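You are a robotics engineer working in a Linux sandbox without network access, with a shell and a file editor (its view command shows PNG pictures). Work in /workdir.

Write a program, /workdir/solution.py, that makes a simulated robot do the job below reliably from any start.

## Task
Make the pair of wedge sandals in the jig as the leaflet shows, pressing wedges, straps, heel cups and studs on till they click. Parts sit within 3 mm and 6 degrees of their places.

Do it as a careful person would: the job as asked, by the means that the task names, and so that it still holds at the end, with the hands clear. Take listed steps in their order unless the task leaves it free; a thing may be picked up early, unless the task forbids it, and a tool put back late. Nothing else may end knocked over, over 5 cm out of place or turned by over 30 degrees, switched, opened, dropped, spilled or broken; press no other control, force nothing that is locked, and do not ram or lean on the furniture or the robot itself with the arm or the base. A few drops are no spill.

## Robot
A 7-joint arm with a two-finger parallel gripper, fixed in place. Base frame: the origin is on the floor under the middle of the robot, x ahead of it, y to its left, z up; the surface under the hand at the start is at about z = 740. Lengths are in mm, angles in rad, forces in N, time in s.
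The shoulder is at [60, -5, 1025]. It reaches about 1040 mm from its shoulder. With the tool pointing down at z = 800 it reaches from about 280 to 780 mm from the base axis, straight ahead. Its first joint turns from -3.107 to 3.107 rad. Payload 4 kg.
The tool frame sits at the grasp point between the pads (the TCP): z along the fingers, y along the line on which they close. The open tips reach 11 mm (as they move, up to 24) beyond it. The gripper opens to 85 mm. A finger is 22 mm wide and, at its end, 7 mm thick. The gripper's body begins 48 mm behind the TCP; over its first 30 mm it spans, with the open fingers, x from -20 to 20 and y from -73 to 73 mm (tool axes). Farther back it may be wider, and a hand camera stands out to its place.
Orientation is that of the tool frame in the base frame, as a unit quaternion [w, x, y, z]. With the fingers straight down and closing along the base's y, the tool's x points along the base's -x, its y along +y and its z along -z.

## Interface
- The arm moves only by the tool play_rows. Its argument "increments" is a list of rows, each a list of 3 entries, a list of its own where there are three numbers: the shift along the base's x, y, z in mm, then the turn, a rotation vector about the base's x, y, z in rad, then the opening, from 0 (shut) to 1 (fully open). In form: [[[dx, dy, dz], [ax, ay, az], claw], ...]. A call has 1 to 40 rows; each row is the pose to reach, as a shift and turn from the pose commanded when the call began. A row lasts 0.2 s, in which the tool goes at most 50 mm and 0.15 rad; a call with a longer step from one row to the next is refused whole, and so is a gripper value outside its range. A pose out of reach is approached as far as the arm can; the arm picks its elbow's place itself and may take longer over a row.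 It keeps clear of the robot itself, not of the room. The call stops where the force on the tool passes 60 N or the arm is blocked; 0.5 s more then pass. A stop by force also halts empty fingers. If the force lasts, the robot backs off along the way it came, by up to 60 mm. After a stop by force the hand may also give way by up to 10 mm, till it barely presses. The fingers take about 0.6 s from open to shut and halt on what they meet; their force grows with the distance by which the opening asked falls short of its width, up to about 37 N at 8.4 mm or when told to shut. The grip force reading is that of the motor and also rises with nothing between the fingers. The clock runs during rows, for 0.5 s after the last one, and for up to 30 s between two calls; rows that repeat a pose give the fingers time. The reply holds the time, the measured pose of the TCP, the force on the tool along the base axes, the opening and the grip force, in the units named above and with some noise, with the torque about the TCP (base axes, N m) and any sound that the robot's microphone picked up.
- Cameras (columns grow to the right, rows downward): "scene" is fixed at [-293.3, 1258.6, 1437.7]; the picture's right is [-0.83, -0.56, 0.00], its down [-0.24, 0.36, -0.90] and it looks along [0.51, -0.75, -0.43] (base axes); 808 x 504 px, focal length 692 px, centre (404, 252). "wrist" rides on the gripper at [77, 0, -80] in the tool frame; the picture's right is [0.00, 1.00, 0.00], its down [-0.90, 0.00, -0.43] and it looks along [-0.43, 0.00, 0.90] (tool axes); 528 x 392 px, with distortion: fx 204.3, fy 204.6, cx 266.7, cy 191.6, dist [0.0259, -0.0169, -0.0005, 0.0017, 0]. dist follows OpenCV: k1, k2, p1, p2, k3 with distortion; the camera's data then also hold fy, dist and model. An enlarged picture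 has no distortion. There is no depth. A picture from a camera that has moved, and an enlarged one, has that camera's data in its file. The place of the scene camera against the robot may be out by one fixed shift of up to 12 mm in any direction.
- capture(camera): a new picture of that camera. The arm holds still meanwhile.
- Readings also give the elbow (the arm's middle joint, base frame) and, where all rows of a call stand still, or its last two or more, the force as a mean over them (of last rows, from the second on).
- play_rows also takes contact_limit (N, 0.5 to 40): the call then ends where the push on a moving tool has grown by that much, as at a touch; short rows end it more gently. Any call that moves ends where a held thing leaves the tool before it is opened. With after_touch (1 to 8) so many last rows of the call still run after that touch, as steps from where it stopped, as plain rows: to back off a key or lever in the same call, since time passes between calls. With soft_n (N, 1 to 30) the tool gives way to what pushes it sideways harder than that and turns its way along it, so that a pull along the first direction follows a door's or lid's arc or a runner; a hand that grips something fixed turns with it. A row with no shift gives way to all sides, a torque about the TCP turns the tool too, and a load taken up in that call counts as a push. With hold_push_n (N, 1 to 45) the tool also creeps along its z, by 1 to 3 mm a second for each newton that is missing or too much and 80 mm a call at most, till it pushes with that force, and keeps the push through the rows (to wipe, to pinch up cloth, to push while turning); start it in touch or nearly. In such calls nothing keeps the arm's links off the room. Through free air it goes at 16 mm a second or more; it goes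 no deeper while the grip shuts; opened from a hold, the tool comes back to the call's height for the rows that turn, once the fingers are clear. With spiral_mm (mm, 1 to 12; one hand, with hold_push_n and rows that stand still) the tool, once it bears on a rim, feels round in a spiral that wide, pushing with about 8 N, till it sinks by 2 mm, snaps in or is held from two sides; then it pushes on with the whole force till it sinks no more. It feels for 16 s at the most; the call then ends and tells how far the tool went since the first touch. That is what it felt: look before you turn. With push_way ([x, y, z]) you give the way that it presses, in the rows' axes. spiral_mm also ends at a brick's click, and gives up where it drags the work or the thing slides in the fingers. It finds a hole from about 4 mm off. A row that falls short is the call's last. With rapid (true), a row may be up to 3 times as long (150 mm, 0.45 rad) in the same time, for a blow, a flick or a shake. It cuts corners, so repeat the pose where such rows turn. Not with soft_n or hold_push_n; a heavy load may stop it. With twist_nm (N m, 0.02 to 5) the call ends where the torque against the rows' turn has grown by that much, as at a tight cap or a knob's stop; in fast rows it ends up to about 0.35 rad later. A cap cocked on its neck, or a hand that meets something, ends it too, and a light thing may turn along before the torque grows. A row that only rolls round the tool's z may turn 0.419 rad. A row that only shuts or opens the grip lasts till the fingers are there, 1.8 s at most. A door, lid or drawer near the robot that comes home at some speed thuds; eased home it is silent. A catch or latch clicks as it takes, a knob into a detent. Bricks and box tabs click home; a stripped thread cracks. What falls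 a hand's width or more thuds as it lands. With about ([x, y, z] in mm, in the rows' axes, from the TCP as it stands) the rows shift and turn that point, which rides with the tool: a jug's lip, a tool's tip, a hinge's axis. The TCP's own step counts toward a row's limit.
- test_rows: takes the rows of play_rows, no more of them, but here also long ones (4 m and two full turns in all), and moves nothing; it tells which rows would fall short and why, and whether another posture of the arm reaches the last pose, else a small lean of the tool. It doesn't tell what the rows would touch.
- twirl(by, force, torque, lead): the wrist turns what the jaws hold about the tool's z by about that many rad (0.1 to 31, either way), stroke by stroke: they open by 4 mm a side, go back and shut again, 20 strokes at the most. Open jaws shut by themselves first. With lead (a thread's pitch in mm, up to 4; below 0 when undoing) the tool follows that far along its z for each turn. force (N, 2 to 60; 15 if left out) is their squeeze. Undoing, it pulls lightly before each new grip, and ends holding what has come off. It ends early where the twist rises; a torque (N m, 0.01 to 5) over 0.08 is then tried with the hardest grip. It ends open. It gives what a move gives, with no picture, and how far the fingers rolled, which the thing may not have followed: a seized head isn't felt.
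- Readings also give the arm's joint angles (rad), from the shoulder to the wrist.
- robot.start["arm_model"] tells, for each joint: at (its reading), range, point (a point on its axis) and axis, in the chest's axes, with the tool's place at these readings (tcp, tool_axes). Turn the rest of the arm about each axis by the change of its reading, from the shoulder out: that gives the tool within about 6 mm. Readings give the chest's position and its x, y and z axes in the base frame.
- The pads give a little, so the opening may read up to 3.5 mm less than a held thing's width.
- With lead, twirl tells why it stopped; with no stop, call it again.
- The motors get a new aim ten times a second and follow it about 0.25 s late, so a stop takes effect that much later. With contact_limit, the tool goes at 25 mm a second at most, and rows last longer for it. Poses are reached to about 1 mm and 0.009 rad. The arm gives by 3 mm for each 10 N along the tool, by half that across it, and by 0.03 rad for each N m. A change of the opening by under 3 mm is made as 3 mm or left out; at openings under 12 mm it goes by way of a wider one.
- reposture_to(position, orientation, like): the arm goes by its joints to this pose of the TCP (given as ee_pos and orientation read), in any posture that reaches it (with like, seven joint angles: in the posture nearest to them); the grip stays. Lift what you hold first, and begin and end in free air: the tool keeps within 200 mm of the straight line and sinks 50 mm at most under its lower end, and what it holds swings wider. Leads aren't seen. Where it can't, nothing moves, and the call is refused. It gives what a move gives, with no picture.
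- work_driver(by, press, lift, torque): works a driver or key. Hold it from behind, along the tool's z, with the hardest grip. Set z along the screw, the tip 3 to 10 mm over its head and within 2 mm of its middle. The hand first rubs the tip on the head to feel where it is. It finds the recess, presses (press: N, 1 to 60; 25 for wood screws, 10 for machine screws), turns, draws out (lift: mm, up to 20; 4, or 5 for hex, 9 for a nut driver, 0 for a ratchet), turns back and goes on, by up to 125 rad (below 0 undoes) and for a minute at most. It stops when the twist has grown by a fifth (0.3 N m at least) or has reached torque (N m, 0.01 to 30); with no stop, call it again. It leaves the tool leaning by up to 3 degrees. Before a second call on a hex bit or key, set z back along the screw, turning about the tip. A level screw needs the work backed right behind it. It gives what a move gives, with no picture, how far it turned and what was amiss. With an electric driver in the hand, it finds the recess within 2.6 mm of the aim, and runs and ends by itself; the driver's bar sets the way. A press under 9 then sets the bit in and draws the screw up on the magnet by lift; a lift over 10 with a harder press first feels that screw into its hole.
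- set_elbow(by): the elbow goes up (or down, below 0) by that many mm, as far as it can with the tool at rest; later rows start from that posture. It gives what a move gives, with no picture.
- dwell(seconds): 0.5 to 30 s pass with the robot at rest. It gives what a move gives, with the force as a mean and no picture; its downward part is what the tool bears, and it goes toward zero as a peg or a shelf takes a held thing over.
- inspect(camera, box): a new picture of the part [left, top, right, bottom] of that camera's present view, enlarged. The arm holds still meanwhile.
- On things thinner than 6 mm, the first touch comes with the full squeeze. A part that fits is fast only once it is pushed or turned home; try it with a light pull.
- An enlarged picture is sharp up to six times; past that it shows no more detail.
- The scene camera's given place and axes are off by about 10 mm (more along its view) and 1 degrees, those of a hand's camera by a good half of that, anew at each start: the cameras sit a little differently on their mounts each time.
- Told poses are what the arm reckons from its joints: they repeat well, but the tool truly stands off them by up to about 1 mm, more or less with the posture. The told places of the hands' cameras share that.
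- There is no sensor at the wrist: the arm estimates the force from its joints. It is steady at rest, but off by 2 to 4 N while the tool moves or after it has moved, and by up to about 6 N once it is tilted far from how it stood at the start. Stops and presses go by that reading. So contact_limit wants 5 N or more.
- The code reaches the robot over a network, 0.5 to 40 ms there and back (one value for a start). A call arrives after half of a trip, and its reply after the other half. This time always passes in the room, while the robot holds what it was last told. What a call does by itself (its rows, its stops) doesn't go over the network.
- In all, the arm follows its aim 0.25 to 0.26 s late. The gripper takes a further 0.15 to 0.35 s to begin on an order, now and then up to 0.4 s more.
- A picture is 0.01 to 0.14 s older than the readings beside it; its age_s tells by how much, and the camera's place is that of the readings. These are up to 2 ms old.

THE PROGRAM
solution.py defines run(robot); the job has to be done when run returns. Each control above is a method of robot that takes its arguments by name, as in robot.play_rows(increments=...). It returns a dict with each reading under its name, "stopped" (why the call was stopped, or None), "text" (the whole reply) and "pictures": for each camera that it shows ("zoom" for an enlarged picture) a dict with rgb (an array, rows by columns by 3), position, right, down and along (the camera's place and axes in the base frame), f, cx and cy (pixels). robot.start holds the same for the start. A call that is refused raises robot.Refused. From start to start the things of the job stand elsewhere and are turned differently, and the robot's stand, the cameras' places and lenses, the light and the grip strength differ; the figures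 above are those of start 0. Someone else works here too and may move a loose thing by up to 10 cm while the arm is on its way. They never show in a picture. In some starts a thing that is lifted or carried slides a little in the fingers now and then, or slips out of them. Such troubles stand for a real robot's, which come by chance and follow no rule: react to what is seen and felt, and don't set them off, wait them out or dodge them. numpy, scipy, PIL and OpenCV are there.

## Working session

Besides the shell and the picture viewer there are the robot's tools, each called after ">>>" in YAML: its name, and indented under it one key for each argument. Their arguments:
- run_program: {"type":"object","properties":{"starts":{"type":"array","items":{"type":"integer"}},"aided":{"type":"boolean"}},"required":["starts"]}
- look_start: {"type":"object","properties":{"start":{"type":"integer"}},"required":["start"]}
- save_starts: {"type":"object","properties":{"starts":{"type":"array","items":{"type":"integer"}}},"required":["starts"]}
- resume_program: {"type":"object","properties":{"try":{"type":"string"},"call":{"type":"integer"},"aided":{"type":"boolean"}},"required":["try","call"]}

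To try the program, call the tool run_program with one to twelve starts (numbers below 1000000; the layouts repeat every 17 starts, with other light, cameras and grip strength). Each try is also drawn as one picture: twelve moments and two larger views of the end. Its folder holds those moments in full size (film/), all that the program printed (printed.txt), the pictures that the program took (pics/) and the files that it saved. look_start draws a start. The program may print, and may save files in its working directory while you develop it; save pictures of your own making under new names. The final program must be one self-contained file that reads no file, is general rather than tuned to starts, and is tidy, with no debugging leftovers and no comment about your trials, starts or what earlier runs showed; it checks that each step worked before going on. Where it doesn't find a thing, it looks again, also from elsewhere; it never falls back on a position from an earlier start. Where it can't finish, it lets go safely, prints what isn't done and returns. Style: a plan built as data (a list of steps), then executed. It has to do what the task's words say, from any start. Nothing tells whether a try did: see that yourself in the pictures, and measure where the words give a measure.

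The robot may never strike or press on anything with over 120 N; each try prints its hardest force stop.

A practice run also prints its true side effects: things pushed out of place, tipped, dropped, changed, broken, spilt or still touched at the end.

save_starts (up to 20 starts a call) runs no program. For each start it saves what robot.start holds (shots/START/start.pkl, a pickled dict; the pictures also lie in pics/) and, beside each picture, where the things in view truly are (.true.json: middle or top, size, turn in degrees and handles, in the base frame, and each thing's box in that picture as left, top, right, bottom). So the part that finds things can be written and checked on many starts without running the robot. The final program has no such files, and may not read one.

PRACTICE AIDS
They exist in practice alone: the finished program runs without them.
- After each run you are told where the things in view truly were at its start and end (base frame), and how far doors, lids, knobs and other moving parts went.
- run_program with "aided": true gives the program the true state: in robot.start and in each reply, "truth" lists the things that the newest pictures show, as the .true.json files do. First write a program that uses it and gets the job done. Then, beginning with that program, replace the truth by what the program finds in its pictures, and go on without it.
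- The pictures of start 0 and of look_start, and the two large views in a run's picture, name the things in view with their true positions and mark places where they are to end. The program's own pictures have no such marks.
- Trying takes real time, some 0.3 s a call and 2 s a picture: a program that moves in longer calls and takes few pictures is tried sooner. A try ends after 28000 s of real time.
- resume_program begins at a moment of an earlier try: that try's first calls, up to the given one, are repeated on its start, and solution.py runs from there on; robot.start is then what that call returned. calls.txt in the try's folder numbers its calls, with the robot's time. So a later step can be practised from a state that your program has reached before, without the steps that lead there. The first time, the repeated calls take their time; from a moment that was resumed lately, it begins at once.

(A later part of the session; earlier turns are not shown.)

```bash
cd /workdir; cat src/d_vision.py src/e_scene.py
```

```text
# -------------------------------------------------------------------------------- vision

CONTRASTS = np.array([[1 / 3, 0.9, 0], [1 / 3, -0.9, -0.9], [1 / 3, 0, 0.9]], np.float32) / 120
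TINTS = np.array([[1, -0.5, 1 / 3], [0, 1, 1 / 3], [-1, -0.5, 1 / 3]], np.float32)
COLOURS = {  # ranges of warmth, greenness and brightness, as logs against the blue table
    "table": ((-0.12, 0.14), (-0.06, 0.05), (-0.9, 0.45)),
    "black": ((0.3, 0.55), (-0.07, 0.04), (-1.3, -0.35)),
    "pale": ((0.36, 0.68), (-0.05, 0.07), (-0.45, 1.2)),
    "wood": ((0.76, 1.12), (-0.02, 0.1), (-0.8, 0.7)),
    "brown": ((1.0, 1.8), (-0.09, 0.1), (-1.3, 0.25)),
    "red": ((0.75, 2.2), (-1.1, -0.27), (-1.6, 0.1)),
    "pink": ((0.6, 1.0), (-0.42, -0.17), (-0.5, 0.7)),
    "brass": ((0.6, 2.0), (0.13, 0.4), (-1.2, 0.9)),
}
SURE, LIKELY, FILLED = 0.7, 0.5, 0.6
COLOUR_BLUR = np.array([0.1, 0.04, 0.2], np.float32)
FREE = np.array([8, 8, 8, 0.3, 0.3, 0.3])
LEVEL = np.array([3, 3, 2, 0.004, 0.004, 0.03])
UNTURNED = np.array([8, 8, 8, 0.005, 0.005, 0.005])
FLAT = np.array([8, 8, 0.3, 0.003, 0.003, 0.3])


def paint(shape, triangles):
    """The mask of those triangles, given in pixels, that face the viewer."""
    mask = np.zeros(shape, np.uint8)
    a, b = triangles[:, 1] - triangles[:, 0], triangles[:, 2] - triangles[:, 0]
    facing = triangles[a[:, 0] * b[:, 1] < a[:, 1] * b[:, 0]]
    for triangle in np.round(facing * 8).astype(np.int32):
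        cv2.fillConvexPoly(mask, triangle, 1, cv2.LINE_8, 3)
    return mask


def grown(mask, by):
    size = 2 * int(round(by)) + 1
    return cv2.dilate(mask, cv2.getStructuringElement(cv2.MORPH_ELLIPSE, (size, size)))


def hidden(points, triangles):
    """Which points lie behind any of the triangles, all in the camera's frame."""
    rays = (points[:, :2] / points[:, 2:]).astype(np.float32)
    triangles = triangles[triangles[..., 2].min(1) > 10]
    flat = (triangles[..., :2] / triangles[..., 2:]).astype(np.float32)
    low, high = flat.min(1), flat.max(1)
    keep = (low < rays.max(0)).all(1) & (high > rays.min(0)).all(1)
    keep[keep] = np.linalg.det(triangles[keep]) < -1e-3
    triangles, low, high = triangles[keep], low[keep], high[keep]
    u, v = rays[:, :1], rays[:, 1:]
    i, k = np.nonzero((u > low[:, 0]) & (u < high[:, 0]) & (v > low[:, 1]) & (v < high[:, 1]))
    shares = np.einsum("ni,nij->nj", points[i], np.linalg.inv(triangles)[k])
    behind = np.zeros(len(points), bool)
    behind[i[(shares >= 0).all(1) & (shares.sum(1) > 1.0003)]] = True
    return behind


class Thing:
    """Something at a pose. support: the share of its edges that a picture bore out."""

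    def __init__(self, kind, pose, support=1.0, seen=1.0, information=None):
        self.kind, self.pose = kind, pose
        self.support, self.seen, self.information = support, seen, information

    @property
    def centre(self):
        return apply(self.pose, self.kind.centre)

    @property
    def triangles(self):
        return apply(self.pose, self.kind.mesh.triangles)


class View:
    """A picture without distortion, its camera's pose and the fingers in front of it."""

    def __init__(self, picture, pose, fingers, blue):
        self.pose, self.fingers, self.f = pose, fingers, picture["f"]
        self.middle = np.array([picture["cx"], picture["cy"]]) - 0.5
        rgb = cv2.GaussianBlur(picture["rgb"].astype(np.float32), (0, 0), 0.7)
        self.shape, self.contrast = rgb.shape[:2], rgb @ CONTRASTS
        tint = np.log(rgb + 6) @ TINTS
        self.open = grown(self.silhouette(fingers), self.f / 60) == 0
        table = (abs(tint - blue) < [0.12, 0.06, 0.8]).all(2) & self.open
        self.blue = np.median(tint[table], 0) if table.mean() > 0.04 else blue
        self.tint, self.likenesses = tint - self.blue, {}

    def pixels(self, points):
        local = apply(inverse(self.pose), points)
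        return local[..., :2] / np.maximum(local[..., 2:], 1) * self.f + self.middle

    def inside(self, pixels, margin=3):
        return ((pixels > margin) & (pixels < np.array(self.shape[::-1]) - 1 - margin)).all(-1)

    def on_level(self, pixels, z):
        rays = level((pixels - self.middle) / self.f, 1) @ self.pose[:3, :3].T
        return self.pose[:3, 3] + rays * (z - self.pose[2, 3]) / np.minimum(rays[:, 2:], -0.1)

    def grain(self, point):
        """The size of a pixel at this point."""
        return max(apply(inverse(self.pose), point)[2], 30) / self.f

    def area(self, pixels, z):
        return len(pixels) and len(pixels) * self.grain(self.on_level(pixels, z).mean(0)) ** 2

    def silhouette(self, triangles):
        ahead = apply(inverse(self.pose), triangles)[..., 2].min(1) > 10
        return paint(self.shape, self.pixels(triangles[ahead]))

    def likeness(self, colour):
        if colour not in self.likenesses:
            low, high = np.array(COLOURS[colour], np.float32).T
            excess = (self.tint - np.clip(self.tint, low, high)) / COLOUR_BLUR
            self.likenesses[colour] = np.exp(-(excess ** 2).sum(2)).astype(np.float32)
        return self.likenesses[colour]

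    def table_top(self):
        """The mask of the table with all that is on it."""
        table = cv2.erode((self.likeness("table") > 0.7).astype(np.uint8), np.ones((5, 5)))
        if table.any():
            cv2.fillConvexPoly(table, cv2.convexHull(cv2.findNonZero(table)), 1)
        return self.open & (table > 0)

    def edges(self, kind, pose, screens):
        """Points along the edges that should show, with their directions, in the thing's frame.

        Also tells for each which way is outward, if it is on the outline, and what share
        of the edges is neither out of the picture nor behind the screens.
        """
        eye = apply(inverse(pose), self.pose[:3, 3])
        start, end, one, other = kind.mesh.edges.transpose(1, 0, 2)
        front, front_too = [(normal * (eye - start)).sum(1) > 0 for normal in (one, other)]
        crease = ((one * other).sum(1) < 0.35) | (abs((one - other) @ pose[2, :3]) > 0.5)
        shown = np.flatnonzero((front != front_too) | (front & crease))
        length = np.linalg.norm(np.cross((end - start)[shown], unit(eye - start[shown])), axis=1)
        run = np.cumsum(length)
        spacing = max(3 * self.grain(apply(pose, kind.centre)), run[-1] / 700)
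        at = np.arange(spacing / 2, run[-1], spacing)
        k = np.searchsorted(run, at)
        i = shown[k]
        points = end[i] + (start - end)[i] * ((run[k] - at) / length[k])[:, None]
        outward = (one + other)[i] * ((front != front_too) & other.any(1))[i, None]
        local = inverse(self.pose) @ pose
        own = ~hidden(apply(local, points), apply(local, kind.mesh.triangles))
        covered = hidden(apply(local, points), apply(inverse(self.pose), np.vstack([self.fingers, *screens])))
        keep = own & ~covered & self.inside(self.pixels(apply(pose, points)))
        return points[keep], unit(end - start)[i][keep], outward[keep], keep.sum() / max(own.sum(), 1)

    def nearest_edges(self, pixels, across, reach):
        """How far along `across` each pixel is from an edge in the picture, and how sure that is."""
        steps = np.arange(-np.ceil(reach) - 1.5, np.ceil(reach) + 1.6, 0.5)
        sideways = np.array([-1.3, 0, 1.3])[:, None, None, None] * (across[:, ::-1] * [1, -1])[:, None]
        grid = (pixels[:, None] + across[:, None] * steps[:, None] + sideways).astype(np.float32)
        left, centre, right = [cv2.remap(self.contrast, lane, None, cv2.INTER_LINEAR,
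                                         borderMode=cv2.BORDER_REPLICATE) for lane in grid]
        profile = (left + centre + right) / 3
        slope = np.linalg.norm(profile[:, 2:] - profile[:, :-2], axis=2)
        peaks = (slope[:, 1:-1] >= slope[:, 2:]) & (slope[:, 1:-1] > slope[:, :-2])
        best = np.argmax(peaks * np.sqrt(slope[:, 1:-1]) * np.exp(-(steps[2:-2] / reach) ** 2), 1)
        row = np.arange(len(best))
        before, peak, after = (slope[row, best + k] for k in range(3))
        offset = steps[best + 2] + 0.25 * (before - after) / np.minimum(before - 2 * peak + after, -1e-6)
        askew = np.linalg.norm((left - right)[row, best + 2], axis=1) / 2.6
        return offset, peaks[row, best] * np.clip((peak - 1.2 * askew - 0.008) / 0.025, 0, 1)

    def fit(self, kind, guess, spread, reach, screens=()):
        """The thing as the edges show it, at most about `reach` mm from the guess.

        spread: how far it may be shifted along and turned about the base's axes.
        """
        pose, moved, camera = guess, np.zeros(7), self.pose
        grain = self.grain(apply(guess, kind.centre))
        prior = np.diag(1 / np.r_[spread, 0.25 * grain] ** 2)
        finest = max(0.4, 1.5 * grain)
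        for step, span in enumerate([*np.geomspace(max(reach, finest), finest, 6), finest]):
            if step % 3 == 0:
                points, directions, outward, seen = self.edges(kind, pose, screens)
                if len(points) < 8:
                    return Thing(kind, guess, 0, seen)
            world = apply(pose, points)
            pixels = self.pixels(world)
            along = unit(self.pixels(apply(pose, points + 0.1 * directions)) - pixels)
            across = along[:, ::-1] * [1, -1]
            offset, sure = self.nearest_edges(pixels, across, max(span / grain, 2))
            found = (pixels + across * offset[:, None] - self.middle) / self.f
            planes = unit(np.c_[across, -(across * found).sum(1)]) @ camera[:3, :3].T
            centre = apply(pose, kind.centre)
            swelling = np.sign((planes * (outward @ pose[:3, :3].T)).sum(1))
            error = ((world - camera[:3, 3]) * planes).sum(1) + swelling * moved[6]
            jacobian = np.c_[planes, np.cross(world - centre, planes), swelling]
            scale = 0.45 * span
            weight = sure / (1 + (error / scale) ** 2) ** 2 / (2 * scale) ** 2
            information = jacobian.T @ (jacobian * weight[:, None]) + prior
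            change = -np.linalg.solve(information, jacobian.T @ (weight * error) + prior @ moved)
            moved += change
            pose = shift(*centre) @ nudge(change[:6]) @ shift(*-centre) @ pose
        support = np.mean(sure * np.exp(-(error / (0.6 * finest)) ** 2))
        return Thing(kind, pose, support, seen, np.linalg.inv(np.linalg.inv(information)[:6, :6]))

    def follow(self, kind, guess, others, screens=()):
        """Fits a thing near the guess or, where that is clearly better, near one of the other poses.

        The outline of a tiny thing does not tell how it is turned: it stays turned as guessed.
        """
        def refined(pose, reach):
            return self.fit(kind, self.fit(kind, pose, spread, reach, screens).pose, spread, 1.5, screens)

        spread = UNTURNED if kind.tiny else FREE
        near = refined(guess, 4)
        if near.support >= SURE:
            return near
        others = [pose for pose in others if not kind.tiny or difference(pose, guess)[1] < 0.01]
        rough = sorted((self.fit(kind, pose, spread, 6, screens) for pose in others), key=lambda t: -t.support)
        far = max((refined(t.pose, 3) for t in rough[:4]), key=lambda t: t.support * t.seen ** 0.2)
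        return far if far.support > near.support + 0.06 else near

    def filling(self, thing, screens=()):
        """What share of the thing's visible surface has its colour."""
        local = inverse(self.pose)
        points = apply(thing.pose, thing.kind.points[::max(len(thing.kind.points) // 400, 1)])
        covered = hidden(apply(local, points), apply(local, np.vstack([self.fingers, *screens])))
        pixels = self.pixels(points)
        u, v = np.round(pixels[self.inside(pixels, 0) & ~covered]).astype(int).T
        return grown(self.likeness(thing.kind.colour), 1)[v, u].mean() if len(u) else 0.0

    def locate(self, kind, guess, floor, reach, screens=()):
        """The better of two fits: at rest on the floor, or propped up in any way."""
        flat = self.fit(kind, kind.resting(guess, floor), FLAT, reach, screens)
        if not kind.pinches or kind.tiny and flat.support > LIKELY:
            return flat
        free = self.fit(kind, guess, FREE, reach, screens)
        free = self.fit(kind, free.pose, FREE, reach / 2, screens)
        sunk = apply(free.pose, kind.corners)[:, 2].min() < floor - 3
        return flat if sunk or free.support < flat.support + 0.04 else free

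    def guesses(self, kind, evidence, spot, reach, downs=None):
        """Poses of rest near the spot, best first, by how well the silhouette covers the evidence."""
        cell, eye = max(0.8, kind.radius / 32), self.pose[:3, 3]

        def shadow(points):
            return (eye + (points - eye) * (eye[2] - spot[2]) / np.maximum(eye[2] - points[..., 2:], 40))[..., :2]

        found = []
        for down in kind.downs if downs is None else downs:
            rest = kind.standing(align(down, -UP), np.zeros(3))
            whole = 2 * np.pi / (len(kind.symmetries) if abs(down[2]) > 0.99 else 1)
            yaws = np.linspace(0, whole, int(np.ceil(whole / 0.17)) * (1 + (kind.radius > 80)), False)
            poses = [shift(*spot) @ turn(z=yaw) @ rest for yaw in yaws]
            centre = apply(poses[0], kind.centre)
            shapes = (shadow(np.array([apply(pose, kind.mesh.triangles) for pose in poses])) - shadow(centre)) / cell
            half, slack = int(min(abs(shapes).max(), 90)) + 4, int(reach / cell) + 1
            steps = np.arange(-half - slack, half + slack + 1) * cell
            grid = np.dstack([*np.meshgrid(steps, -steps) + shadow(centre)[:, None, None], 0 * steps + 0 * steps[:, None] + spot[2]])
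            patch = cv2.remap(evidence, self.pixels(grid).astype(np.float32), None, cv2.INTER_LINEAR)
            for pose, shape in zip(poses, shapes):
                body = paint((2 * half + 1,) * 2, shape * [1, -1] + half)
                ring = grown(body, 3) - body
                kernel = (0.65 * body / body.sum() - 0.35 * ring / ring.sum()).astype(np.float32)
                _, score, _, (u, v) = cv2.minMaxLoc(cv2.matchTemplate(patch, kernel, cv2.TM_CCORR))
                by = np.array([u - slack, slack - v]) * cell * (eye[2] - centre[2]) / (eye[2] - spot[2])
                found.append((score, shift(*by) @ pose))
        return sorted(found, key=lambda item: -item[0])

    def search(self, kind, guesses, spread):
        """The best fit of a large thing to some rough guesses, if one is good."""
        fits = []
        for _, pose in distinct(kind, guesses):
            for reach in (28, 12, 4):
                thing = self.fit(kind, pose, 2 * spread, reach)
                pose = thing.pose
            fits.append(thing)
        return max((t for t in fits if t.support > LIKELY and t.seen > 0.4), key=lambda t: t.support, default=None)

# --------------------------------------------------------------------------------- scene

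TABLE = 740.0


class Terrain:
    """The height of everything on the table, widened by several margins."""

    MARGINS = 1, 4, 8, 22

    def __init__(self, things, floor):
        points = np.vstack([[[0, 0, floor]]] + [apply(t.pose, t.kind.points) for t in things])
        self.floor, self.origin = floor, points[:, :2].min(0) - 30
        cells = np.round(points[:, :2] - self.origin).astype(int)
        heights = np.full(cells.max(0) + 30, floor, np.float32)
        np.maximum.at(heights, tuple(cells.T), points[:, 2].astype(np.float32))
        self.heights = {}
        for margin, by in zip(self.MARGINS, np.diff(self.MARGINS, prepend=0)):
            square = np.ones((2 * by + 1,) * 2, np.uint8)
            heights = self.heights[margin] = grown(heights, by) if 1 < by < 5 else cv2.dilate(heights, square)

    def clearance(self, points, margin):
        """How far the points are above the terrain, at the least, along their last but one axis."""
        heights = self.heights[margin]
        cells = np.clip((points[..., :2] - self.origin + 0.5).astype(int), 0, np.array(heights.shape) - 1)
        return (points[..., 2] - heights[cells[..., 0], cells[..., 1]]).min(-1)


@cache
def relief(kind):
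    return Terrain([Thing(kind, np.eye(4))], -1000.0)


def depth_in(thing, points):
    """How far each point lies under the top of a solid thing."""
    return -relief(thing.kind).clearance(apply(inverse(thing.pose), points)[..., None, :], 1)


class Scene:
    """What is known to be on the table: loose things, and the jig with what sits in it.

    gone: the things that are no longer where they were seen.
    """

    def __init__(self):
        self.loose, self.fixed, self.gone, self.floor = [], [], [], TABLE

    def terrain(self, *without):
        return Terrain([t for t in self.loose + self.fixed if t not in without], self.floor)

    def level(self, kind, pose):
        """The height of what most of a part lies on: the table, a board or a sole."""
        points = apply(pose, kind.points[::1 + len(kind.points) // 200])
        below = [t for t in self.loose + self.fixed if t.kind.solid and t.kind is not kind and t.kind not in FURNITURE]
        heights = [points[:, 2] + depth_in(t, points) for t in below if kind.pinches]
        return float(np.median(np.max([np.full(len(points), self.floor)] + heights, 0)))

    def on_jig(self, thing):
        return abs(apply(inverse(self.fixed[0].pose), thing.centre)[:2]).max() < 135

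    def find(self, kind):
        return [t for t in self.loose if t.kind is kind]

    def spots(self, jig, kind, terrain):
        """Free places beside the jig to rest a part: the roomiest on either side."""
        ring = np.vstack([level(circle(r, 40), terrain.floor + 0.5) for r in np.arange(0, kind.radius + 120, 15)])
        found = []
        for side in (-1, 1):
            places = apply(jig, [(side * x, y, -JIG_THICKNESS) for x in range(210, 520, 20) for y in range(-60, 61, 20)])
            places[:, 2] = terrain.floor
            blocked = terrain.clearance((places * [1, 1, 0])[:, None, None] + ring[:, None], 8) < 0
            room = np.where(blocked, np.linalg.norm(ring[:, :2], axis=1), kind.radius + 120).min(1) - kind.radius
            best = np.argmax(room - 0.25 * abs(np.linalg.norm((places - SHOULDER)[:, :2], axis=1) - 560))
            found += [places[best]] if room[best] > 0 else []
        return found

    def screens(self, view, kind, pose, without=None):
        """The triangles of the things that may stand before something at this pose."""
        eye, centre = view.pose[:3, 3], apply(pose, kind.centre)
        sight = unit(centre - eye)
        return [t.triangles for t in self.loose + self.fixed if t is not without
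                and np.linalg.norm(np.cross(t.centre - eye, sight)) < t.kind.radius + kind.radius]

    def check(self, view, kind, guess, reach, without=None):
        """Fits a guess to the view. The support is nil where the colour is not there."""
        screens = self.screens(view, kind, guess, without)
        thing = view.locate(kind, guess, self.level(kind, guess), reach, screens)
        if view.filling(thing, screens) < (FILLED if thing.support < SURE else FILLED / 2):
            thing.support = 0.0
        return thing

    def furnish(self, view, jig):
        """Finds the leaflet and the shoe box behind the jig, which the hand has to keep clear of."""
        evidence = (1 - 2 * view.likeness("table")) * view.table_top()
        for kind in FURNITURE:
            guesses = [(score, pose) for x in range(-600, 601, 200)
                       for score, pose in view.guesses(kind, evidence, apply(jig, [x, 430, -JIG_THICKNESS]), 130)
                       if any(abs(heading(inverse(jig) @ pose @ s)) < 0.7 for s in kind.symmetries)]
            thing = view.search(kind, sorted(guesses, key=lambda item: -item[0]), FLAT)
            if thing:
                self.fixed.append(thing)
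                evidence = evidence * (1 - view.silhouette(thing.triangles))

    def update(self, view, lost=None):
        """Follows the known things in the view, drops those that are gone and adds new ones.

        Tells whether a part of the sort `lost` has turned up.
        """
        doubted = []
        for thing in list(self.loose):
            if view.inside(view.pixels(apply(thing.pose, thing.kind.corners))).mean() < 0.5:
                continue
            again = self.check(view, thing.kind, thing.pose, 3, thing)
            if again.seen < max(0.5, thing.seen - 0.3):
                continue
            if again.support < SURE:
                again = max(again, self.check(view, thing.kind, thing.pose, 7, thing), key=lambda t: t.support)
            if again.support >= LIKELY:
                thing.pose, thing.seen = again.pose, again.seen
            thing.support = again.support
            if thing.support < SURE and thing.kind.pinches:
                self.loose.remove(thing)
                doubted.append(thing)
        found = self.discover(view)
        for thing in doubted:
            rivals = [t for t in found if overlap(t, thing)]
            if thing.support and all(t.support < thing.support for t in rivals):
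                self.loose = [t for t in self.loose if t not in rivals] + [thing]
            elif not any(t.kind is thing.kind for t in found):
                self.gone.append(thing)
        new = [t for t in found if t.kind is lost and not any(overlap(t, old) for old in doubted)]
        return bool(new or lost and self.hunt(view, lost))

    def discover(self, view):
        """Explains patches of colour that no known thing covers, the largest kinds first."""
        table_top = view.table_top()
        masks, found = {t: grown(view.silhouette(t.triangles), 2) > 0 for t in self.loose + self.fixed}, []
        kinds = sorted(LOOSE_KINDS, key=lambda kind: -kind.area)
        for colour, large in dict.fromkeys((k.colour, k.radius > 140) for k in kinds):
            failed = np.zeros(view.shape, bool)
            while True:
                known = [mask for t, mask in masks.items() if colour == "wood" or not is_board(t.kind)]
                free = table_top & ~np.any([np.zeros(view.shape, bool)] + known, 0)
                wanted = [k for k in kinds if (k.colour, k.radius > 140) == (colour, large)
                          and (k.pinches or not any(t.kind is k for t in masks))]
                patch = largest_patch(free & ~failed & (view.likeness(colour) > 0.5))
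                pixels = np.argwhere(patch)[:, ::-1]
                wanted = [k for k in wanted if view.area(pixels, self.floor) > 0.3 * k.area]
                if not wanted:
                    break
                evidence = (2 * grown(view.likeness(colour), 1) - 1) * free
                thing = self.explain(view, wanted, pixels, evidence)
                if thing:
                    self.loose.append(thing)
                    found.append(thing)
                    masks[thing] = grown(view.silhouette(thing.triangles), 2) > 0
                if not thing or not (masks[thing] & patch).any():
                    failed |= patch
        return found

    def explain(self, view, kinds, pixels, evidence):
        """The thing that fits best to a patch of colour, if any fits."""
        guesses = []
        for kind in kinds:
            ground = view.on_level(pixels, self.floor + min(kind.radius / 4, 12))[:, :2]
            spot, extent = [*(ground.min(0) + ground.max(0)) / 2, self.floor], np.ptp(ground, axis=0).max()
            ranked = view.guesses(kind, evidence, spot, max(0.5 * kind.radius, (extent - kind.radius) / 2))
            centre = apply(ranked[0][1], kind.centre)[:2]
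            if np.linalg.norm(centre - spot[:2]) > 15:
                ranked = view.guesses(kind, evidence, [*centre, self.floor], 0.4 * kind.radius)
            guesses += [(score, kind, pose) for score, pose in distinct(kind, ranked)]
        best = max(score for score, _, _ in guesses)
        rough = [view.fit(kind, pose, FLAT, 3 + kind.radius / 15, self.screens(view, kind, pose))
                 for score, kind, pose in guesses if score > max(0.2, best - 0.25)]
        rough = sorted((t for t in rough if t.support > 0.15), key=lambda t: -t.support)[:3]
        things = [self.check(view, t.kind, t.pose, 3 + t.kind.radius / 25) for t in rough]
        return self.best_of([t for t in things if t.seen > (0.55 if t.kind.pinches else 0.3)], LIKELY)

    def best_of(self, things, support):
        things = sorted((t for t in things if t.support > support), key=lambda t: -t.support)
        return next((t for t in things if not any(overlap(t, other) for other in self.loose + self.fixed)), None)

    def hunt(self, view, kind):
        """Looks for a part that has fallen: turned in any way, and also on top of other things."""
        alike = [t.triangles for t in self.loose + self.fixed if t.kind.colour == kind.colour]
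        free = view.table_top() & np.all([view.open] + [grown(view.silhouette(t), 2) == 0 for t in alike], 0)
        evidence = (2 * grown(view.likeness(kind.colour), 1) - 1) * free
        left, things = free & (view.likeness(kind.colour) > 0.5), []
        for _ in range(4):
            patch = left & largest_patch(grown(left.astype(np.uint8), 2) > 0)
            pixels, left = np.argwhere(patch)[:, ::-1], left & ~patch
            if view.area(pixels, self.floor) < 0.25 * kind.area:
                break
            for z in (self.floor, self.floor + 25):
                spot = [*view.on_level(pixels, z + min(kind.radius / 2, 15)).mean(0)[:2], z]
                downs = np.vstack([kind.lies, [d for d in directions(40) if d[2] < -0.8 or not kind.solid]])
                ranked = view.guesses(kind, evidence, spot, 0.7 * kind.radius, downs)
                rough = [view.fit(kind, pose, FREE, 3 + kind.radius / 10, self.screens(view, kind, pose))
                         for score, pose in distinct(kind, ranked, 20) if score > 0.2]
                rough = sorted(rough, key=lambda t: -t.support * t.seen)[:5]
                things += [self.check(view, kind, t.pose, 3) for t in rough]
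        thing = self.best_of([t for t in things if t.seen > 0.4], 0.6)
        self.loose += [thing] if thing else []
        return thing


def is_board(kind):
    return kind.colour == "wood" and not kind.pinches


def largest_patch(mask):
    count, labels, stats, _ = cv2.connectedComponentsWithStats(mask.astype(np.uint8))
    return mask & (labels == 1 + np.argmax(stats[1:, 4])) if count > 1 else mask


def mismatch(kind, a, b):
    """How far the points of a thing lie apart in two poses, at most, its symmetry aside."""
    corners = kind.corners[::5]
    return min(np.linalg.norm(apply(a @ s, corners) - apply(b, corners), axis=1).max() for s in kind.symmetries)


def distinct(kind, ranked, count=4):
    """The best of the ranked guesses that differ clearly."""
    chosen = []
    for score, pose in ranked:
        if len(chosen) < count and all(mismatch(kind, pose, other) > 0.25 * kind.radius for _, other in chosen):
            chosen.append((score, pose))
    return chosen


def overlap(a, b):
    """Whether two things claim the same room."""
    if np.linalg.norm(a.centre - b.centre) > a.kind.radius + b.kind.radius:
        return False
    small, large = sorted((a, b), key=lambda t: t.kind.radius)
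    if large.kind in FURNITURE:
        x, y, _ = apply(inverse(large.pose), small.centre) - large.kind.centre
        return bool((np.abs([x, y]) < np.ptp(large.kind.corners, axis=0)[:2] / 2 + 8).all())
    points = apply(small.pose, small.kind.points[::1 + len(small.kind.points) // 300])
    if large.kind.solid:
        depth = depth_in(large, points[:, None] + level(circle(3, 4), 0)).min(1)
        above_bottom = apply(inverse(large.pose), points)[:, 2] > large.kind.corners[:, 2].min() + 1
        if ((depth > 3) & above_bottom).mean() > 0.1:
            return True
    tree = cKDTree(apply(large.pose, large.kind.points[::1 + len(large.kind.points) // 8000]))
    near = np.isfinite(tree.query(points, distance_upper_bound=2.5)[0]).mean()
    return near > (0.6 if is_board(large.kind) else 0.3)
```

```bash
cd /workdir; cat src/f_arm.py src/g_planner.py
```

```text
# ----------------------------------------------------------------------------------- arm

DOWN = turn(x=np.pi)
SHOULDER = np.array([60.0, 0.0, 1025.0])
UPPER_ARM, FOREARM, HAND = 420.8, 314.3, 309.5
WIDEST = 85.0
CLEAR_FIELD = unit([-0.14, 0, 1])
ROW_LENGTH, ROW_TURN, ROWS_A_CALL = 47.0, 0.14, 21
FINGER = loft([level(rectangle(-x, x, inner, outer), -back) for back, x, inner, outer in (
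    (0, 11, 0, 7), (12, 11, 0, 8), (37, 11, 0, 19), (39, 20, 1, 25), (52, 20, 1, 31), (66, 20, 0, 31))])
PALM = prism(rectangle(-20, 20, -62, 62), -85, -52)
BODY = joined([PALM, prism(circle(47), -360, -72),
               prism(rectangle(45, 95, -20, 20), -100, -62), prism(rectangle(-57, -35, -25, 25), -110, -66)])
FINGER_POINTS = np.vstack([FINGER.edges[:, 0], thinned(cloud(FINGER), 7),
                           thinned(cloud(prism(rectangle(-11, 11, 0, 7), -9, 0)), 3)])
BODY_POINTS = np.vstack([BODY.edges[:, 0], thinned(cloud(BODY), 18)])


class Trouble(Exception):
    """Something did not go as planned; the step has to be taken up anew."""


class Missing(Trouble):
    """A part is nowhere to be found."""


class FellShort(Trouble):
    """The arm could not get to a pose."""


def fingertip(width):
    """How far the fingertips reach beyond the TCP."""
    return np.sqrt(57.15 ** 2 - (np.clip(width, 0, WIDEST) / 2 - 5) ** 2) - 32.6


def fingers(points, width):
    """Points of one finger, given from the middle of its tip's inner edge, for both fingers."""
    one = points + np.stack([0 * width, width / 2, fingertip(width)], -1)[..., None, :]
    return np.concatenate([one, one * [-1, -1, 1]], -2)


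def azimuth(point):
    return np.arctan2(point[1] - SHOULDER[1], point[0] - SHOULDER[0])


def posture(tool):
    """The joint angles for tool poses, with the elbow straight up."""
    wrist = tool[..., :3, 3] - HAND * tool[..., :3, 2] - SHOULDER
    span = np.linalg.norm(wrist, axis=-1)
    bend = np.clip((span ** 2 - UPPER_ARM ** 2 - FOREARM ** 2) / (2 * UPPER_ARM * FOREARM), -1, 1)
    q1, q4 = np.arctan2(wrist[..., 1], wrist[..., 0]), np.arccos(bend)
    q2 = np.arccos(wrist[..., 2] / span) - np.arctan2(FOREARM * np.sin(q4), UPPER_ARM + FOREARM * bend)
    forearm = Rotation.from_euler("ZY", np.stack([q1, q2 + q4], -1).reshape(-1, 2))
    m = forearm.inv().as_matrix().reshape(*q1.shape, 3, 3) @ tool[..., :3, :3]
    q5, q6 = -np.arctan2(m[..., 1, 2], m[..., 0, 2]), np.arccos(np.clip(m[..., 2, 2], -1, 1))
    return np.stack([q1, q2, 0 * q1, q4, q5, q6, np.arctan2(m[..., 2, 1], m[..., 2, 0])], -1)


def tool_pose(q):
    upper = shift(*SHOULDER) @ turn(z=q[0]) @ turn(y=q[1]) @ shift(z=UPPER_ARM)
    lower = upper @ turn(y=q[3]) @ shift(z=FOREARM)
    return lower @ turn(z=-q[4]) @ turn(y=q[5]) @ turn(z=np.pi - q[6]) @ shift(z=HAND)


def reachable(tool):
    """Whether the arm gets there well within its joints' ranges and with its wrist bent."""
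    q = posture(tool)
    return ((q > [-2.6, -0.1, -1, 0.25, -1.9, 0.22, -2.7]) & (q < [2.6, 2.1, 1, 2.47, 1.9, 1.92, 2.7])).all(-1)


def first_reachable(poses):
    return next((pose for pose in poses if reachable(pose)), poses[-1])


def in_rows(path, length=ROW_LENGTH):
    """Poses along a path, after its first, that are one row apart."""
    apart = [max(distance / length, angle / ROW_TURN, 1e-6) for distance, angle in map(difference, path, path[1:])]
    run, path = np.cumsum([0] + apart), np.array(path)
    at = np.linspace(0, run[-1], int(np.ceil(run[-1])) + 1)[1:]
    turns = Slerp(run, Rotation.from_matrix(path[:, :3, :3]))(at).as_matrix()
    places = np.transpose([np.interp(at, run, path[:, k, 3]) for k in range(3)])
    return list(map(frame, turns, places))


class Arm:
    """Moves the arm and works its camera. load: the thing held, with its pose in the tool's frame."""

    def __init__(self, robot):
        self.robot, self.opening, self.load, self.held_width, self.sounds = robot, WIDEST, None, np.inf, []
        self.read(robot.start)
        self.aim = self.tool
        self.lens = picture = robot.start["pictures"]["wrist"]
        axes = Rotation.from_matrix(np.transpose([picture[k] for k in ("right", "down", "along")]))
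        self.mount = inverse(self.tool) @ frame(axes.as_matrix(), picture["position"])
        tint = (np.log(cv2.blur(picture["rgb"], (5, 5)) + 6.0) @ TINTS).reshape(-1, 3)
        tint = tint[tint[:, 2] > np.median(tint[:, 2]) - 0.3]
        self.blue = np.median(tint[tint[:, 0] < np.percentile(tint[:, 0], 20)], 0)

    def read(self, reply):
        self.tool = frame(Rotation.from_quat(np.roll(reply["orientation"], -1)).as_matrix(), reply["ee_pos"])
        self.joints, self.width = np.array(reply["joint angles"]), reply["grip_width"]
        self.force, self.squeeze = np.array(reply["force"]), reply["grip_force"]
        self.sounds += [word for word in ("snap", "pop") if word in str(reply.get("heard"))]
        return reply

    @property
    def holding(self):
        return self.load is not None and self.squeeze > 2 and self.width > max(self.held_width - 4, 2)

    @property
    def clicked(self):
        return self.sounds[-1:] == ["snap"]

    def play(self, poses, **options):
        """Plays the poses as rows, in as many calls as it takes. Tells why they stopped early, if they did.

        Rows count from the pose last commanded; `aim` keeps track of that.
        """
        for first in range(0, len(poses), ROWS_A_CALL):
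            batch = poses[first:first + ROWS_A_CALL]
            rows = [[(pose[:3, 3] - self.aim[:3, 3]).tolist(), rotation_vector(pose @ inverse(self.aim)).tolist(),
                     float(self.opening / WIDEST)] for pose in batch]
            reply = self.read(self.robot.play_rows(increments=rows, **options))
            stopped, short = reply["stopped"], any("out of reach" in key for key in reply)
            self.aim = batch[-1].copy()
            if stopped or "hold_push_n" in options:
                self.aim[2, 3] = self.tool[2, 3]
            self.aim = between(self.aim, self.tool, 0.2 if close(self.aim, self.tool, 2, 0.015) else 1)
            if stopped:
                self.held_width = np.inf if "left the tool" in stopped else self.held_width
                return stopped
            if short:
                raise FellShort("the arm fell short")

    def move(self, poses):
        """Follows the poses; where the arm falls short, it raises its elbow and goes on."""
        try:
            stopped = self.play(poses)
        except FellShort:
            self.read(self.robot.set_elbow(by=200))
            nearest = np.argmin([np.dot(difference(pose, self.tool), [1, 300]) for pose in poses[:-1]])
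            stopped = self.play(in_rows([self.aim] + poses[nearest + 1:]) + poses[-1:])
        if stopped:
            raise Trouble(stopped)

    def line(self, goal, length=ROW_LENGTH):
        self.move(in_rows([self.aim, goal], length) + [goal])

    def lower(self, goal, creep):
        """Goes down to the goal, slowly for the last mm, till it touches. Tells whether it did."""
        near = [shift(z=creep) @ goal] if self.aim[2, 3] > goal[2, 3] + creep + 1 else []
        rows = (in_rows([self.aim] + near, 5) if near else []) + in_rows((near or [self.aim]) + [goal], 1.2)
        return bool(self.play(rows, contact_limit=6))

    def push(self, force, **options):
        """Bears straight down with this force for a moment. Tells how far the tool sank."""
        height = self.tool[2, 3]
        self.play([self.aim] * 5, hold_push_n=float(force), push_way=[0, 0, -1], **options)
        return height - self.tool[2, 3]

    def grip(self, opening):
        self.opening = np.clip(opening, 0, WIDEST)
        self.play([self.aim])

    def take(self, thing, opening):
        """Shuts the fingers to this opening on a thing."""
        self.grip(opening)
        self.load, self.held_width = Thing(thing.kind, inverse(self.tool) @ thing.pose), self.width

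    def unwind(self, goal):
        """Goes to a pose in free air by the joints, to take up the usual posture there."""
        quaternion = np.roll(Rotation.from_matrix(goal[:3, :3]).as_quat(), 1)
        self.read(self.robot.reposture_to(position=goal[:3, 3].tolist(), orientation=quaternion.tolist(),
                                          like=posture(goal).tolist()))
        self.aim = self.tool

    def travel(self, goal, terrain):
        """Rises clear of the terrain, swings over as the joints would, and comes down on the goal."""
        start, end = posture(self.tool), posture(goal)
        roll = self.joints[6] + self.joints[4] - start[4]
        start[6] = roll + wrap(start[6] - roll)
        path = [tool_pose(q) for q in np.linspace(start, end, 3 + int(abs(end - start).max() / 0.04))]
        points = np.vstack([BODY_POINTS, fingers(FINGER_POINTS, self.width), fingers(FINGER_POINTS, self.opening)]
                           + ([apply(self.load.pose, thinned(self.load.kind.points, 8))] if self.load else []))
        swept = np.array([apply(pose, points) for pose in path])
        lift = np.maximum(15 - terrain.clearance(swept, 22), terrain.floor + 55 - swept[..., 2].min(1)).clip(0)
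        lift = ndimage.maximum_filter1d(lift, 5)
        lift = np.minimum(np.maximum.accumulate(lift), np.maximum.accumulate(lift[::-1])[::-1])
        path = [shift(z=up) @ pose for up, pose in zip(lift, path)]
        rise = in_rows([self.aim, path[0]]) + path[:1] if lift[0] > 3 else []
        fall = path[-1:] + in_rows([path[-1], goal]) if lift[-1] > 3 else []
        across = in_rows((path if rise else [self.aim] + path[1:])[:None if fall else -1] + ([] if fall else [goal]))
        self.move(rise + across + fall + [goal])

    def visit(self, viewpoint, terrain):
        """Travels to a viewpoint, or as near as the arm gets."""
        with suppress(FellShort):
            self.travel(viewpoint, terrain)

    def viewpoint(self, target, distance, lean=0.0, lean_to=0.0, spin=0.0):
        """The tool pose that has the target amid the camera's clear field.

        lean_to, where the fingers lean to, and spin, where the camera is, count from straight outward.
        """
        rotation = turn(z=azimuth(target) + lean_to) @ turn(y=-lean) @ turn(z=spin - lean_to) @ DOWN
        return shift(*target - apply(rotation, self.mount[:3, 3] + distance * CLEAR_FIELD)) @ rotation

    def view(self, points=None):
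        """An enlarged picture that just holds the points, or all that the camera sees."""
        camera, size = self.tool @ self.mount, np.array(self.lens["rgb"].shape[1::-1])
        low, high = np.zeros(2), size
        if points is not None:
            local = apply(inverse(camera), points)
            pixels = local[:, :2] / np.maximum(local[:, 2:], 10) * self.lens["f"] + [self.lens["cx"], self.lens["cy"]]
            pixels = np.clip(pixels, 0, size)
            extent = size * max((np.ptp(pixels, axis=0) / size).max(), 1 / 6)
            low = np.clip((pixels.min(0) + pixels.max(0) - extent) / 2, 0, size - extent)
            high = low + extent
        reply = self.robot.inspect(camera="wrist", box=[int(round(v)) for v in (*low, *high)])
        hand = fingers(FINGER.triangles.reshape(-1, 3), self.width).reshape(-1, 3, 3)
        view = View(reply["pictures"]["zoom"], camera, apply(self.tool, np.vstack([hand, PALM.triangles])), self.blue)
        self.blue = view.blue
        return view

# ------------------------------------------------------------------------------- planner

LEANS = np.radians([0, 13, -13, 26, -26, 38, -38, 45, -45, 52, -52])
SWIVELS = np.linspace(-0.3, 0.3, 21)
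PAD, TIP_GAP, SIDE_GAP, DROP, HOP = 11.0, 0.6, 5.0, 8.0, 6.0


class Grasp(NamedTuple):
    """The tool's pose in a thing's frame, with the thing's width between the pads."""
    pose: np.ndarray
    width: float
    price: float
    to_seat: bool

    @property
    def opening(self):
        return np.clip(self.width + 2 * SIDE_GAP, 13, WIDEST)


def grasps_on(kind, pose, floor):
    """All ways to take a thing that lies at this pose, with the fingertips off the floor."""
    found, points = [], apply(pose, kind.points[::1 + len(kind.points) // 15000])
    for pinch in kind.pinches:
        point, y = apply(pose, pinch.point), pose[:3, :3] @ unit(pinch.axis)
        if abs(y[2]) > 0.5:
            continue
        near = points[abs((points - point) @ y) < pinch.reach] - point
        across = near[np.linalg.norm(np.cross(near, y), axis=1) < 4] @ y
        room = point[2] - floor - TIP_GAP - abs(y[2]) * (np.ptp(across) / 2 + SIDE_GAP + 7)
        for lean in LEANS:
            z = apply(turn(*y * lean), unit(y * y[2] - UP))
            x = np.cross(y, z) * (-1 if np.cross(y, z)[2] > 0 else 1)
            side = np.clip((room + pinch.depth * z[2]) / max(-x[2], 1e-6), min(pinch.depth, PAD), PAD)
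            share = min(1, room / -(pinch.depth * z[2] + side * x[2]))
            if share < 0.25:
                continue
            tips = share * (pinch.depth * z + side * x) - PAD * x if lean else share * pinch.depth * z
            held = near[(abs((near - tips) @ x) < PAD) & ((near - tips) @ z < 0)] - tips
            if len(held) < 10 or np.ptp(held @ y) > WIDEST - 5:
                continue
            ways = np.outer(np.cos(SWIVELS), y) + np.outer(np.sin(SWIVELS), x)
            closing = ways[np.argmin(np.ptp(held @ ways.T, axis=0) + 6 * abs(SWIVELS))] if np.ptp(across) < 8 else y
            held = held @ closing
            position = point + tips + closing * (held.min() + held.max()) / 2 - z * fingertip(np.ptp(held))
            found += [Grasp(inverse(pose) @ frame(np.c_[np.cross(way, z), way, z], position), np.ptp(held),
                            pinch.price + 6 * (1 - share), pinch.to_seat) for way in (closing, -closing)]
    return found


def prices(kind, grasps, poses, terrain):
    """The price of each grasp on a thing at each of the poses, which are all tilted alike."""
    held = np.array([grasp.pose for grasp in grasps])
    tools = np.array(poses)[:, None] @ held
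    opened = fingers(FINGER_POINTS, np.array([grasp.opening for grasp in grasps]))
    shut = fingers(FINGER_POINTS, np.array([grasp.width for grasp in grasps]))

    def placed(tool, points):
        return points @ tool[:, :3, :3].transpose(0, 2, 1) + tool[:, None, :3, 3]

    itself = Terrain([Thing(kind, poses[0])], terrain.floor)
    fine = (itself.clearance(placed(tools[0], opened), 1) > 0) & (itself.clearance(placed(tools[0], BODY_POINTS), 1) > 4)
    fine = fine & reachable(tools) & reachable(shift(z=70) @ tools)
    result = np.full(fine.shape, np.inf)
    for row, tool, chosen in zip(result, tools, fine):
        if chosen.any():
            tool = tool[chosen]
            tips, body = placed(tool, np.hstack([opened[chosen], shut[chosen]])), placed(tool, BODY_POINTS)
            q = posture(tool)
            price = (3 * (terrain.clearance(tips, 4) < 0) + 1.0 * (terrain.clearance(tips, 8) < 0)
                     + 1.0 * (terrain.clearance(body, 22) < 15) + 2 * np.arccos(-tool[:, 2, 2].clip(-1, 1)) ** 2
                     + 0.1 * abs(q[:, 6]) + 2 * (q[:, 5] < 0.3) + 2 * (q[:, 5] > 1.75) + 2 * (q[:, 3] < 0.45))
            row[chosen] = np.where((terrain.clearance(tips, 1) > 0) & (terrain.clearance(body, 8) > 5), price, np.inf)
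    return result


class Move(NamedTuple):
    """One carry of a part: to its seat, or to a resting place for a new grip. price: of the whole way."""
    price: float
    grasp: Grasp = None
    goal: np.ndarray = None
    seats: bool = False


class Route:
    """The cheapest ways to get a sort of part to a seat."""

    def __init__(self, kind, seat, spots, terrain):
        self.kind, self.terrain, self.known = kind, terrain, {}
        self.seats = [seat @ symmetry for symmetry in kind.symmetries]
        self.rests = [[kind.standing(turn(z=yaw) @ align(down, -UP) @ symmetry, spot)
                       for spot in spots for yaw in np.arange(12) * np.pi / 6]
                      for down in kind.downs if spots
                      for symmetry in (kind.symmetries if abs(down[2]) < 0.5 else [np.eye(4)])]

    def onward(self, grasps, hops, slack=0.0):
        """The price from each grasp on: for each of the like seats, then for each resting pose."""
        def placing(poses, gap):
            return prices(self.kind, grasps, shift(z=gap) @ poses, self.terrain)

        lean = np.arccos([np.clip(-grasp.pose[2, 2], -1, 1) for grasp in grasps])
        allowed = np.array([grasp.to_seat for grasp in grasps]) & (lean < self.kind.seat_lean + 0.1 * (slack > 0))
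        return np.vstack([np.where(allowed, placing(self.seats, min(slack, 2)) + 12 * lean ** 2, np.inf)]
                         + [placing(rests, slack) + HOP + self.remaining(n, hops - 1)[:, None]
                            for n, rests in enumerate(self.rests) if hops])

    def taking(self, poses, floor, terrain):
        """The grasps that can take the part from any of these poses, and their prices at each."""
        grasps = grasps_on(self.kind, poses[0], floor)
        if not grasps:
            return [], None
        price = prices(self.kind, grasps, poses, terrain) + [grasp.price for grasp in grasps]
        useful = np.isfinite(price).any(0)
        return [grasp for grasp, use in zip(grasps, useful) if use], price[:, useful]

    def remaining(self, n, hops):
        """The price of the way on from each resting pose of one sort."""
        if (n, hops) not in self.known:
            grasps, price = self.taking(self.rests[n], self.terrain.floor, self.terrain)
            self.known[n, hops] = ((price + self.onward(grasps, hops).min(0)).min(1) if grasps
                                   else np.full(len(self.rests[n]), np.inf))
        return self.known[n, hops]

    def cheapest(self, grasps, price, tool=None, slack=0.0):
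        best = Move(np.inf)
        for hops in range(3):
            if grasps and best.price - price.min() > hops * HOP:
                total = price + self.onward(grasps, hops, slack)
                goals = sum(self.rests, self.seats)[:len(total)]
                if tool is not None:
                    total += [[apart(tool, goal @ grasps[0].pose)] for goal in goals]
                goal, n = np.unravel_index(np.argmin(total), total.shape)
                if total[goal, n] < best.price:
                    best = Move(total[goal, n], grasps[n], goals[goal], goal < len(self.seats))
        return best

    def from_pose(self, pose, floor, terrain, tool):
        """The first move for a part that lies somewhere; if need be, one that ends with a small drop."""
        grasps, price = self.taking([pose], floor, terrain)
        for slack in (0, DROP) if grasps else ():
            move = self.cheapest(grasps, price + [2 * slack + apart(tool, pose @ g.pose) for g in grasps], slack=slack)
            if move.grasp:
                return move
        return Move(np.inf)

    def from_hand(self, planned, load, tool):
        """The next move for a part in the hand; the grasp as planned stands in for one that is near it."""
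        held = planned._replace(pose=inverse(load.pose))
        tries = [(planned, 0.0), (held, 2.0)][::1 if close(held.pose, planned.pose, 3, 0.12) else -1]
        for grasp, slack in tries + [(held, DROP + 2)]:
            move = self.cheapest([grasp], np.zeros(1), tool, slack)
            if move.grasp:
                return move._replace(grasp=held)
        raise Trouble("there is nowhere to put the part")


def apart(a, b):
    """A price for the way between two poses, that keeps a plan from wavering."""
    distance, angle = difference(a, b)
    return min(distance / 150, 1) + min(2 * angle, 1) + 0.1 * angle
```

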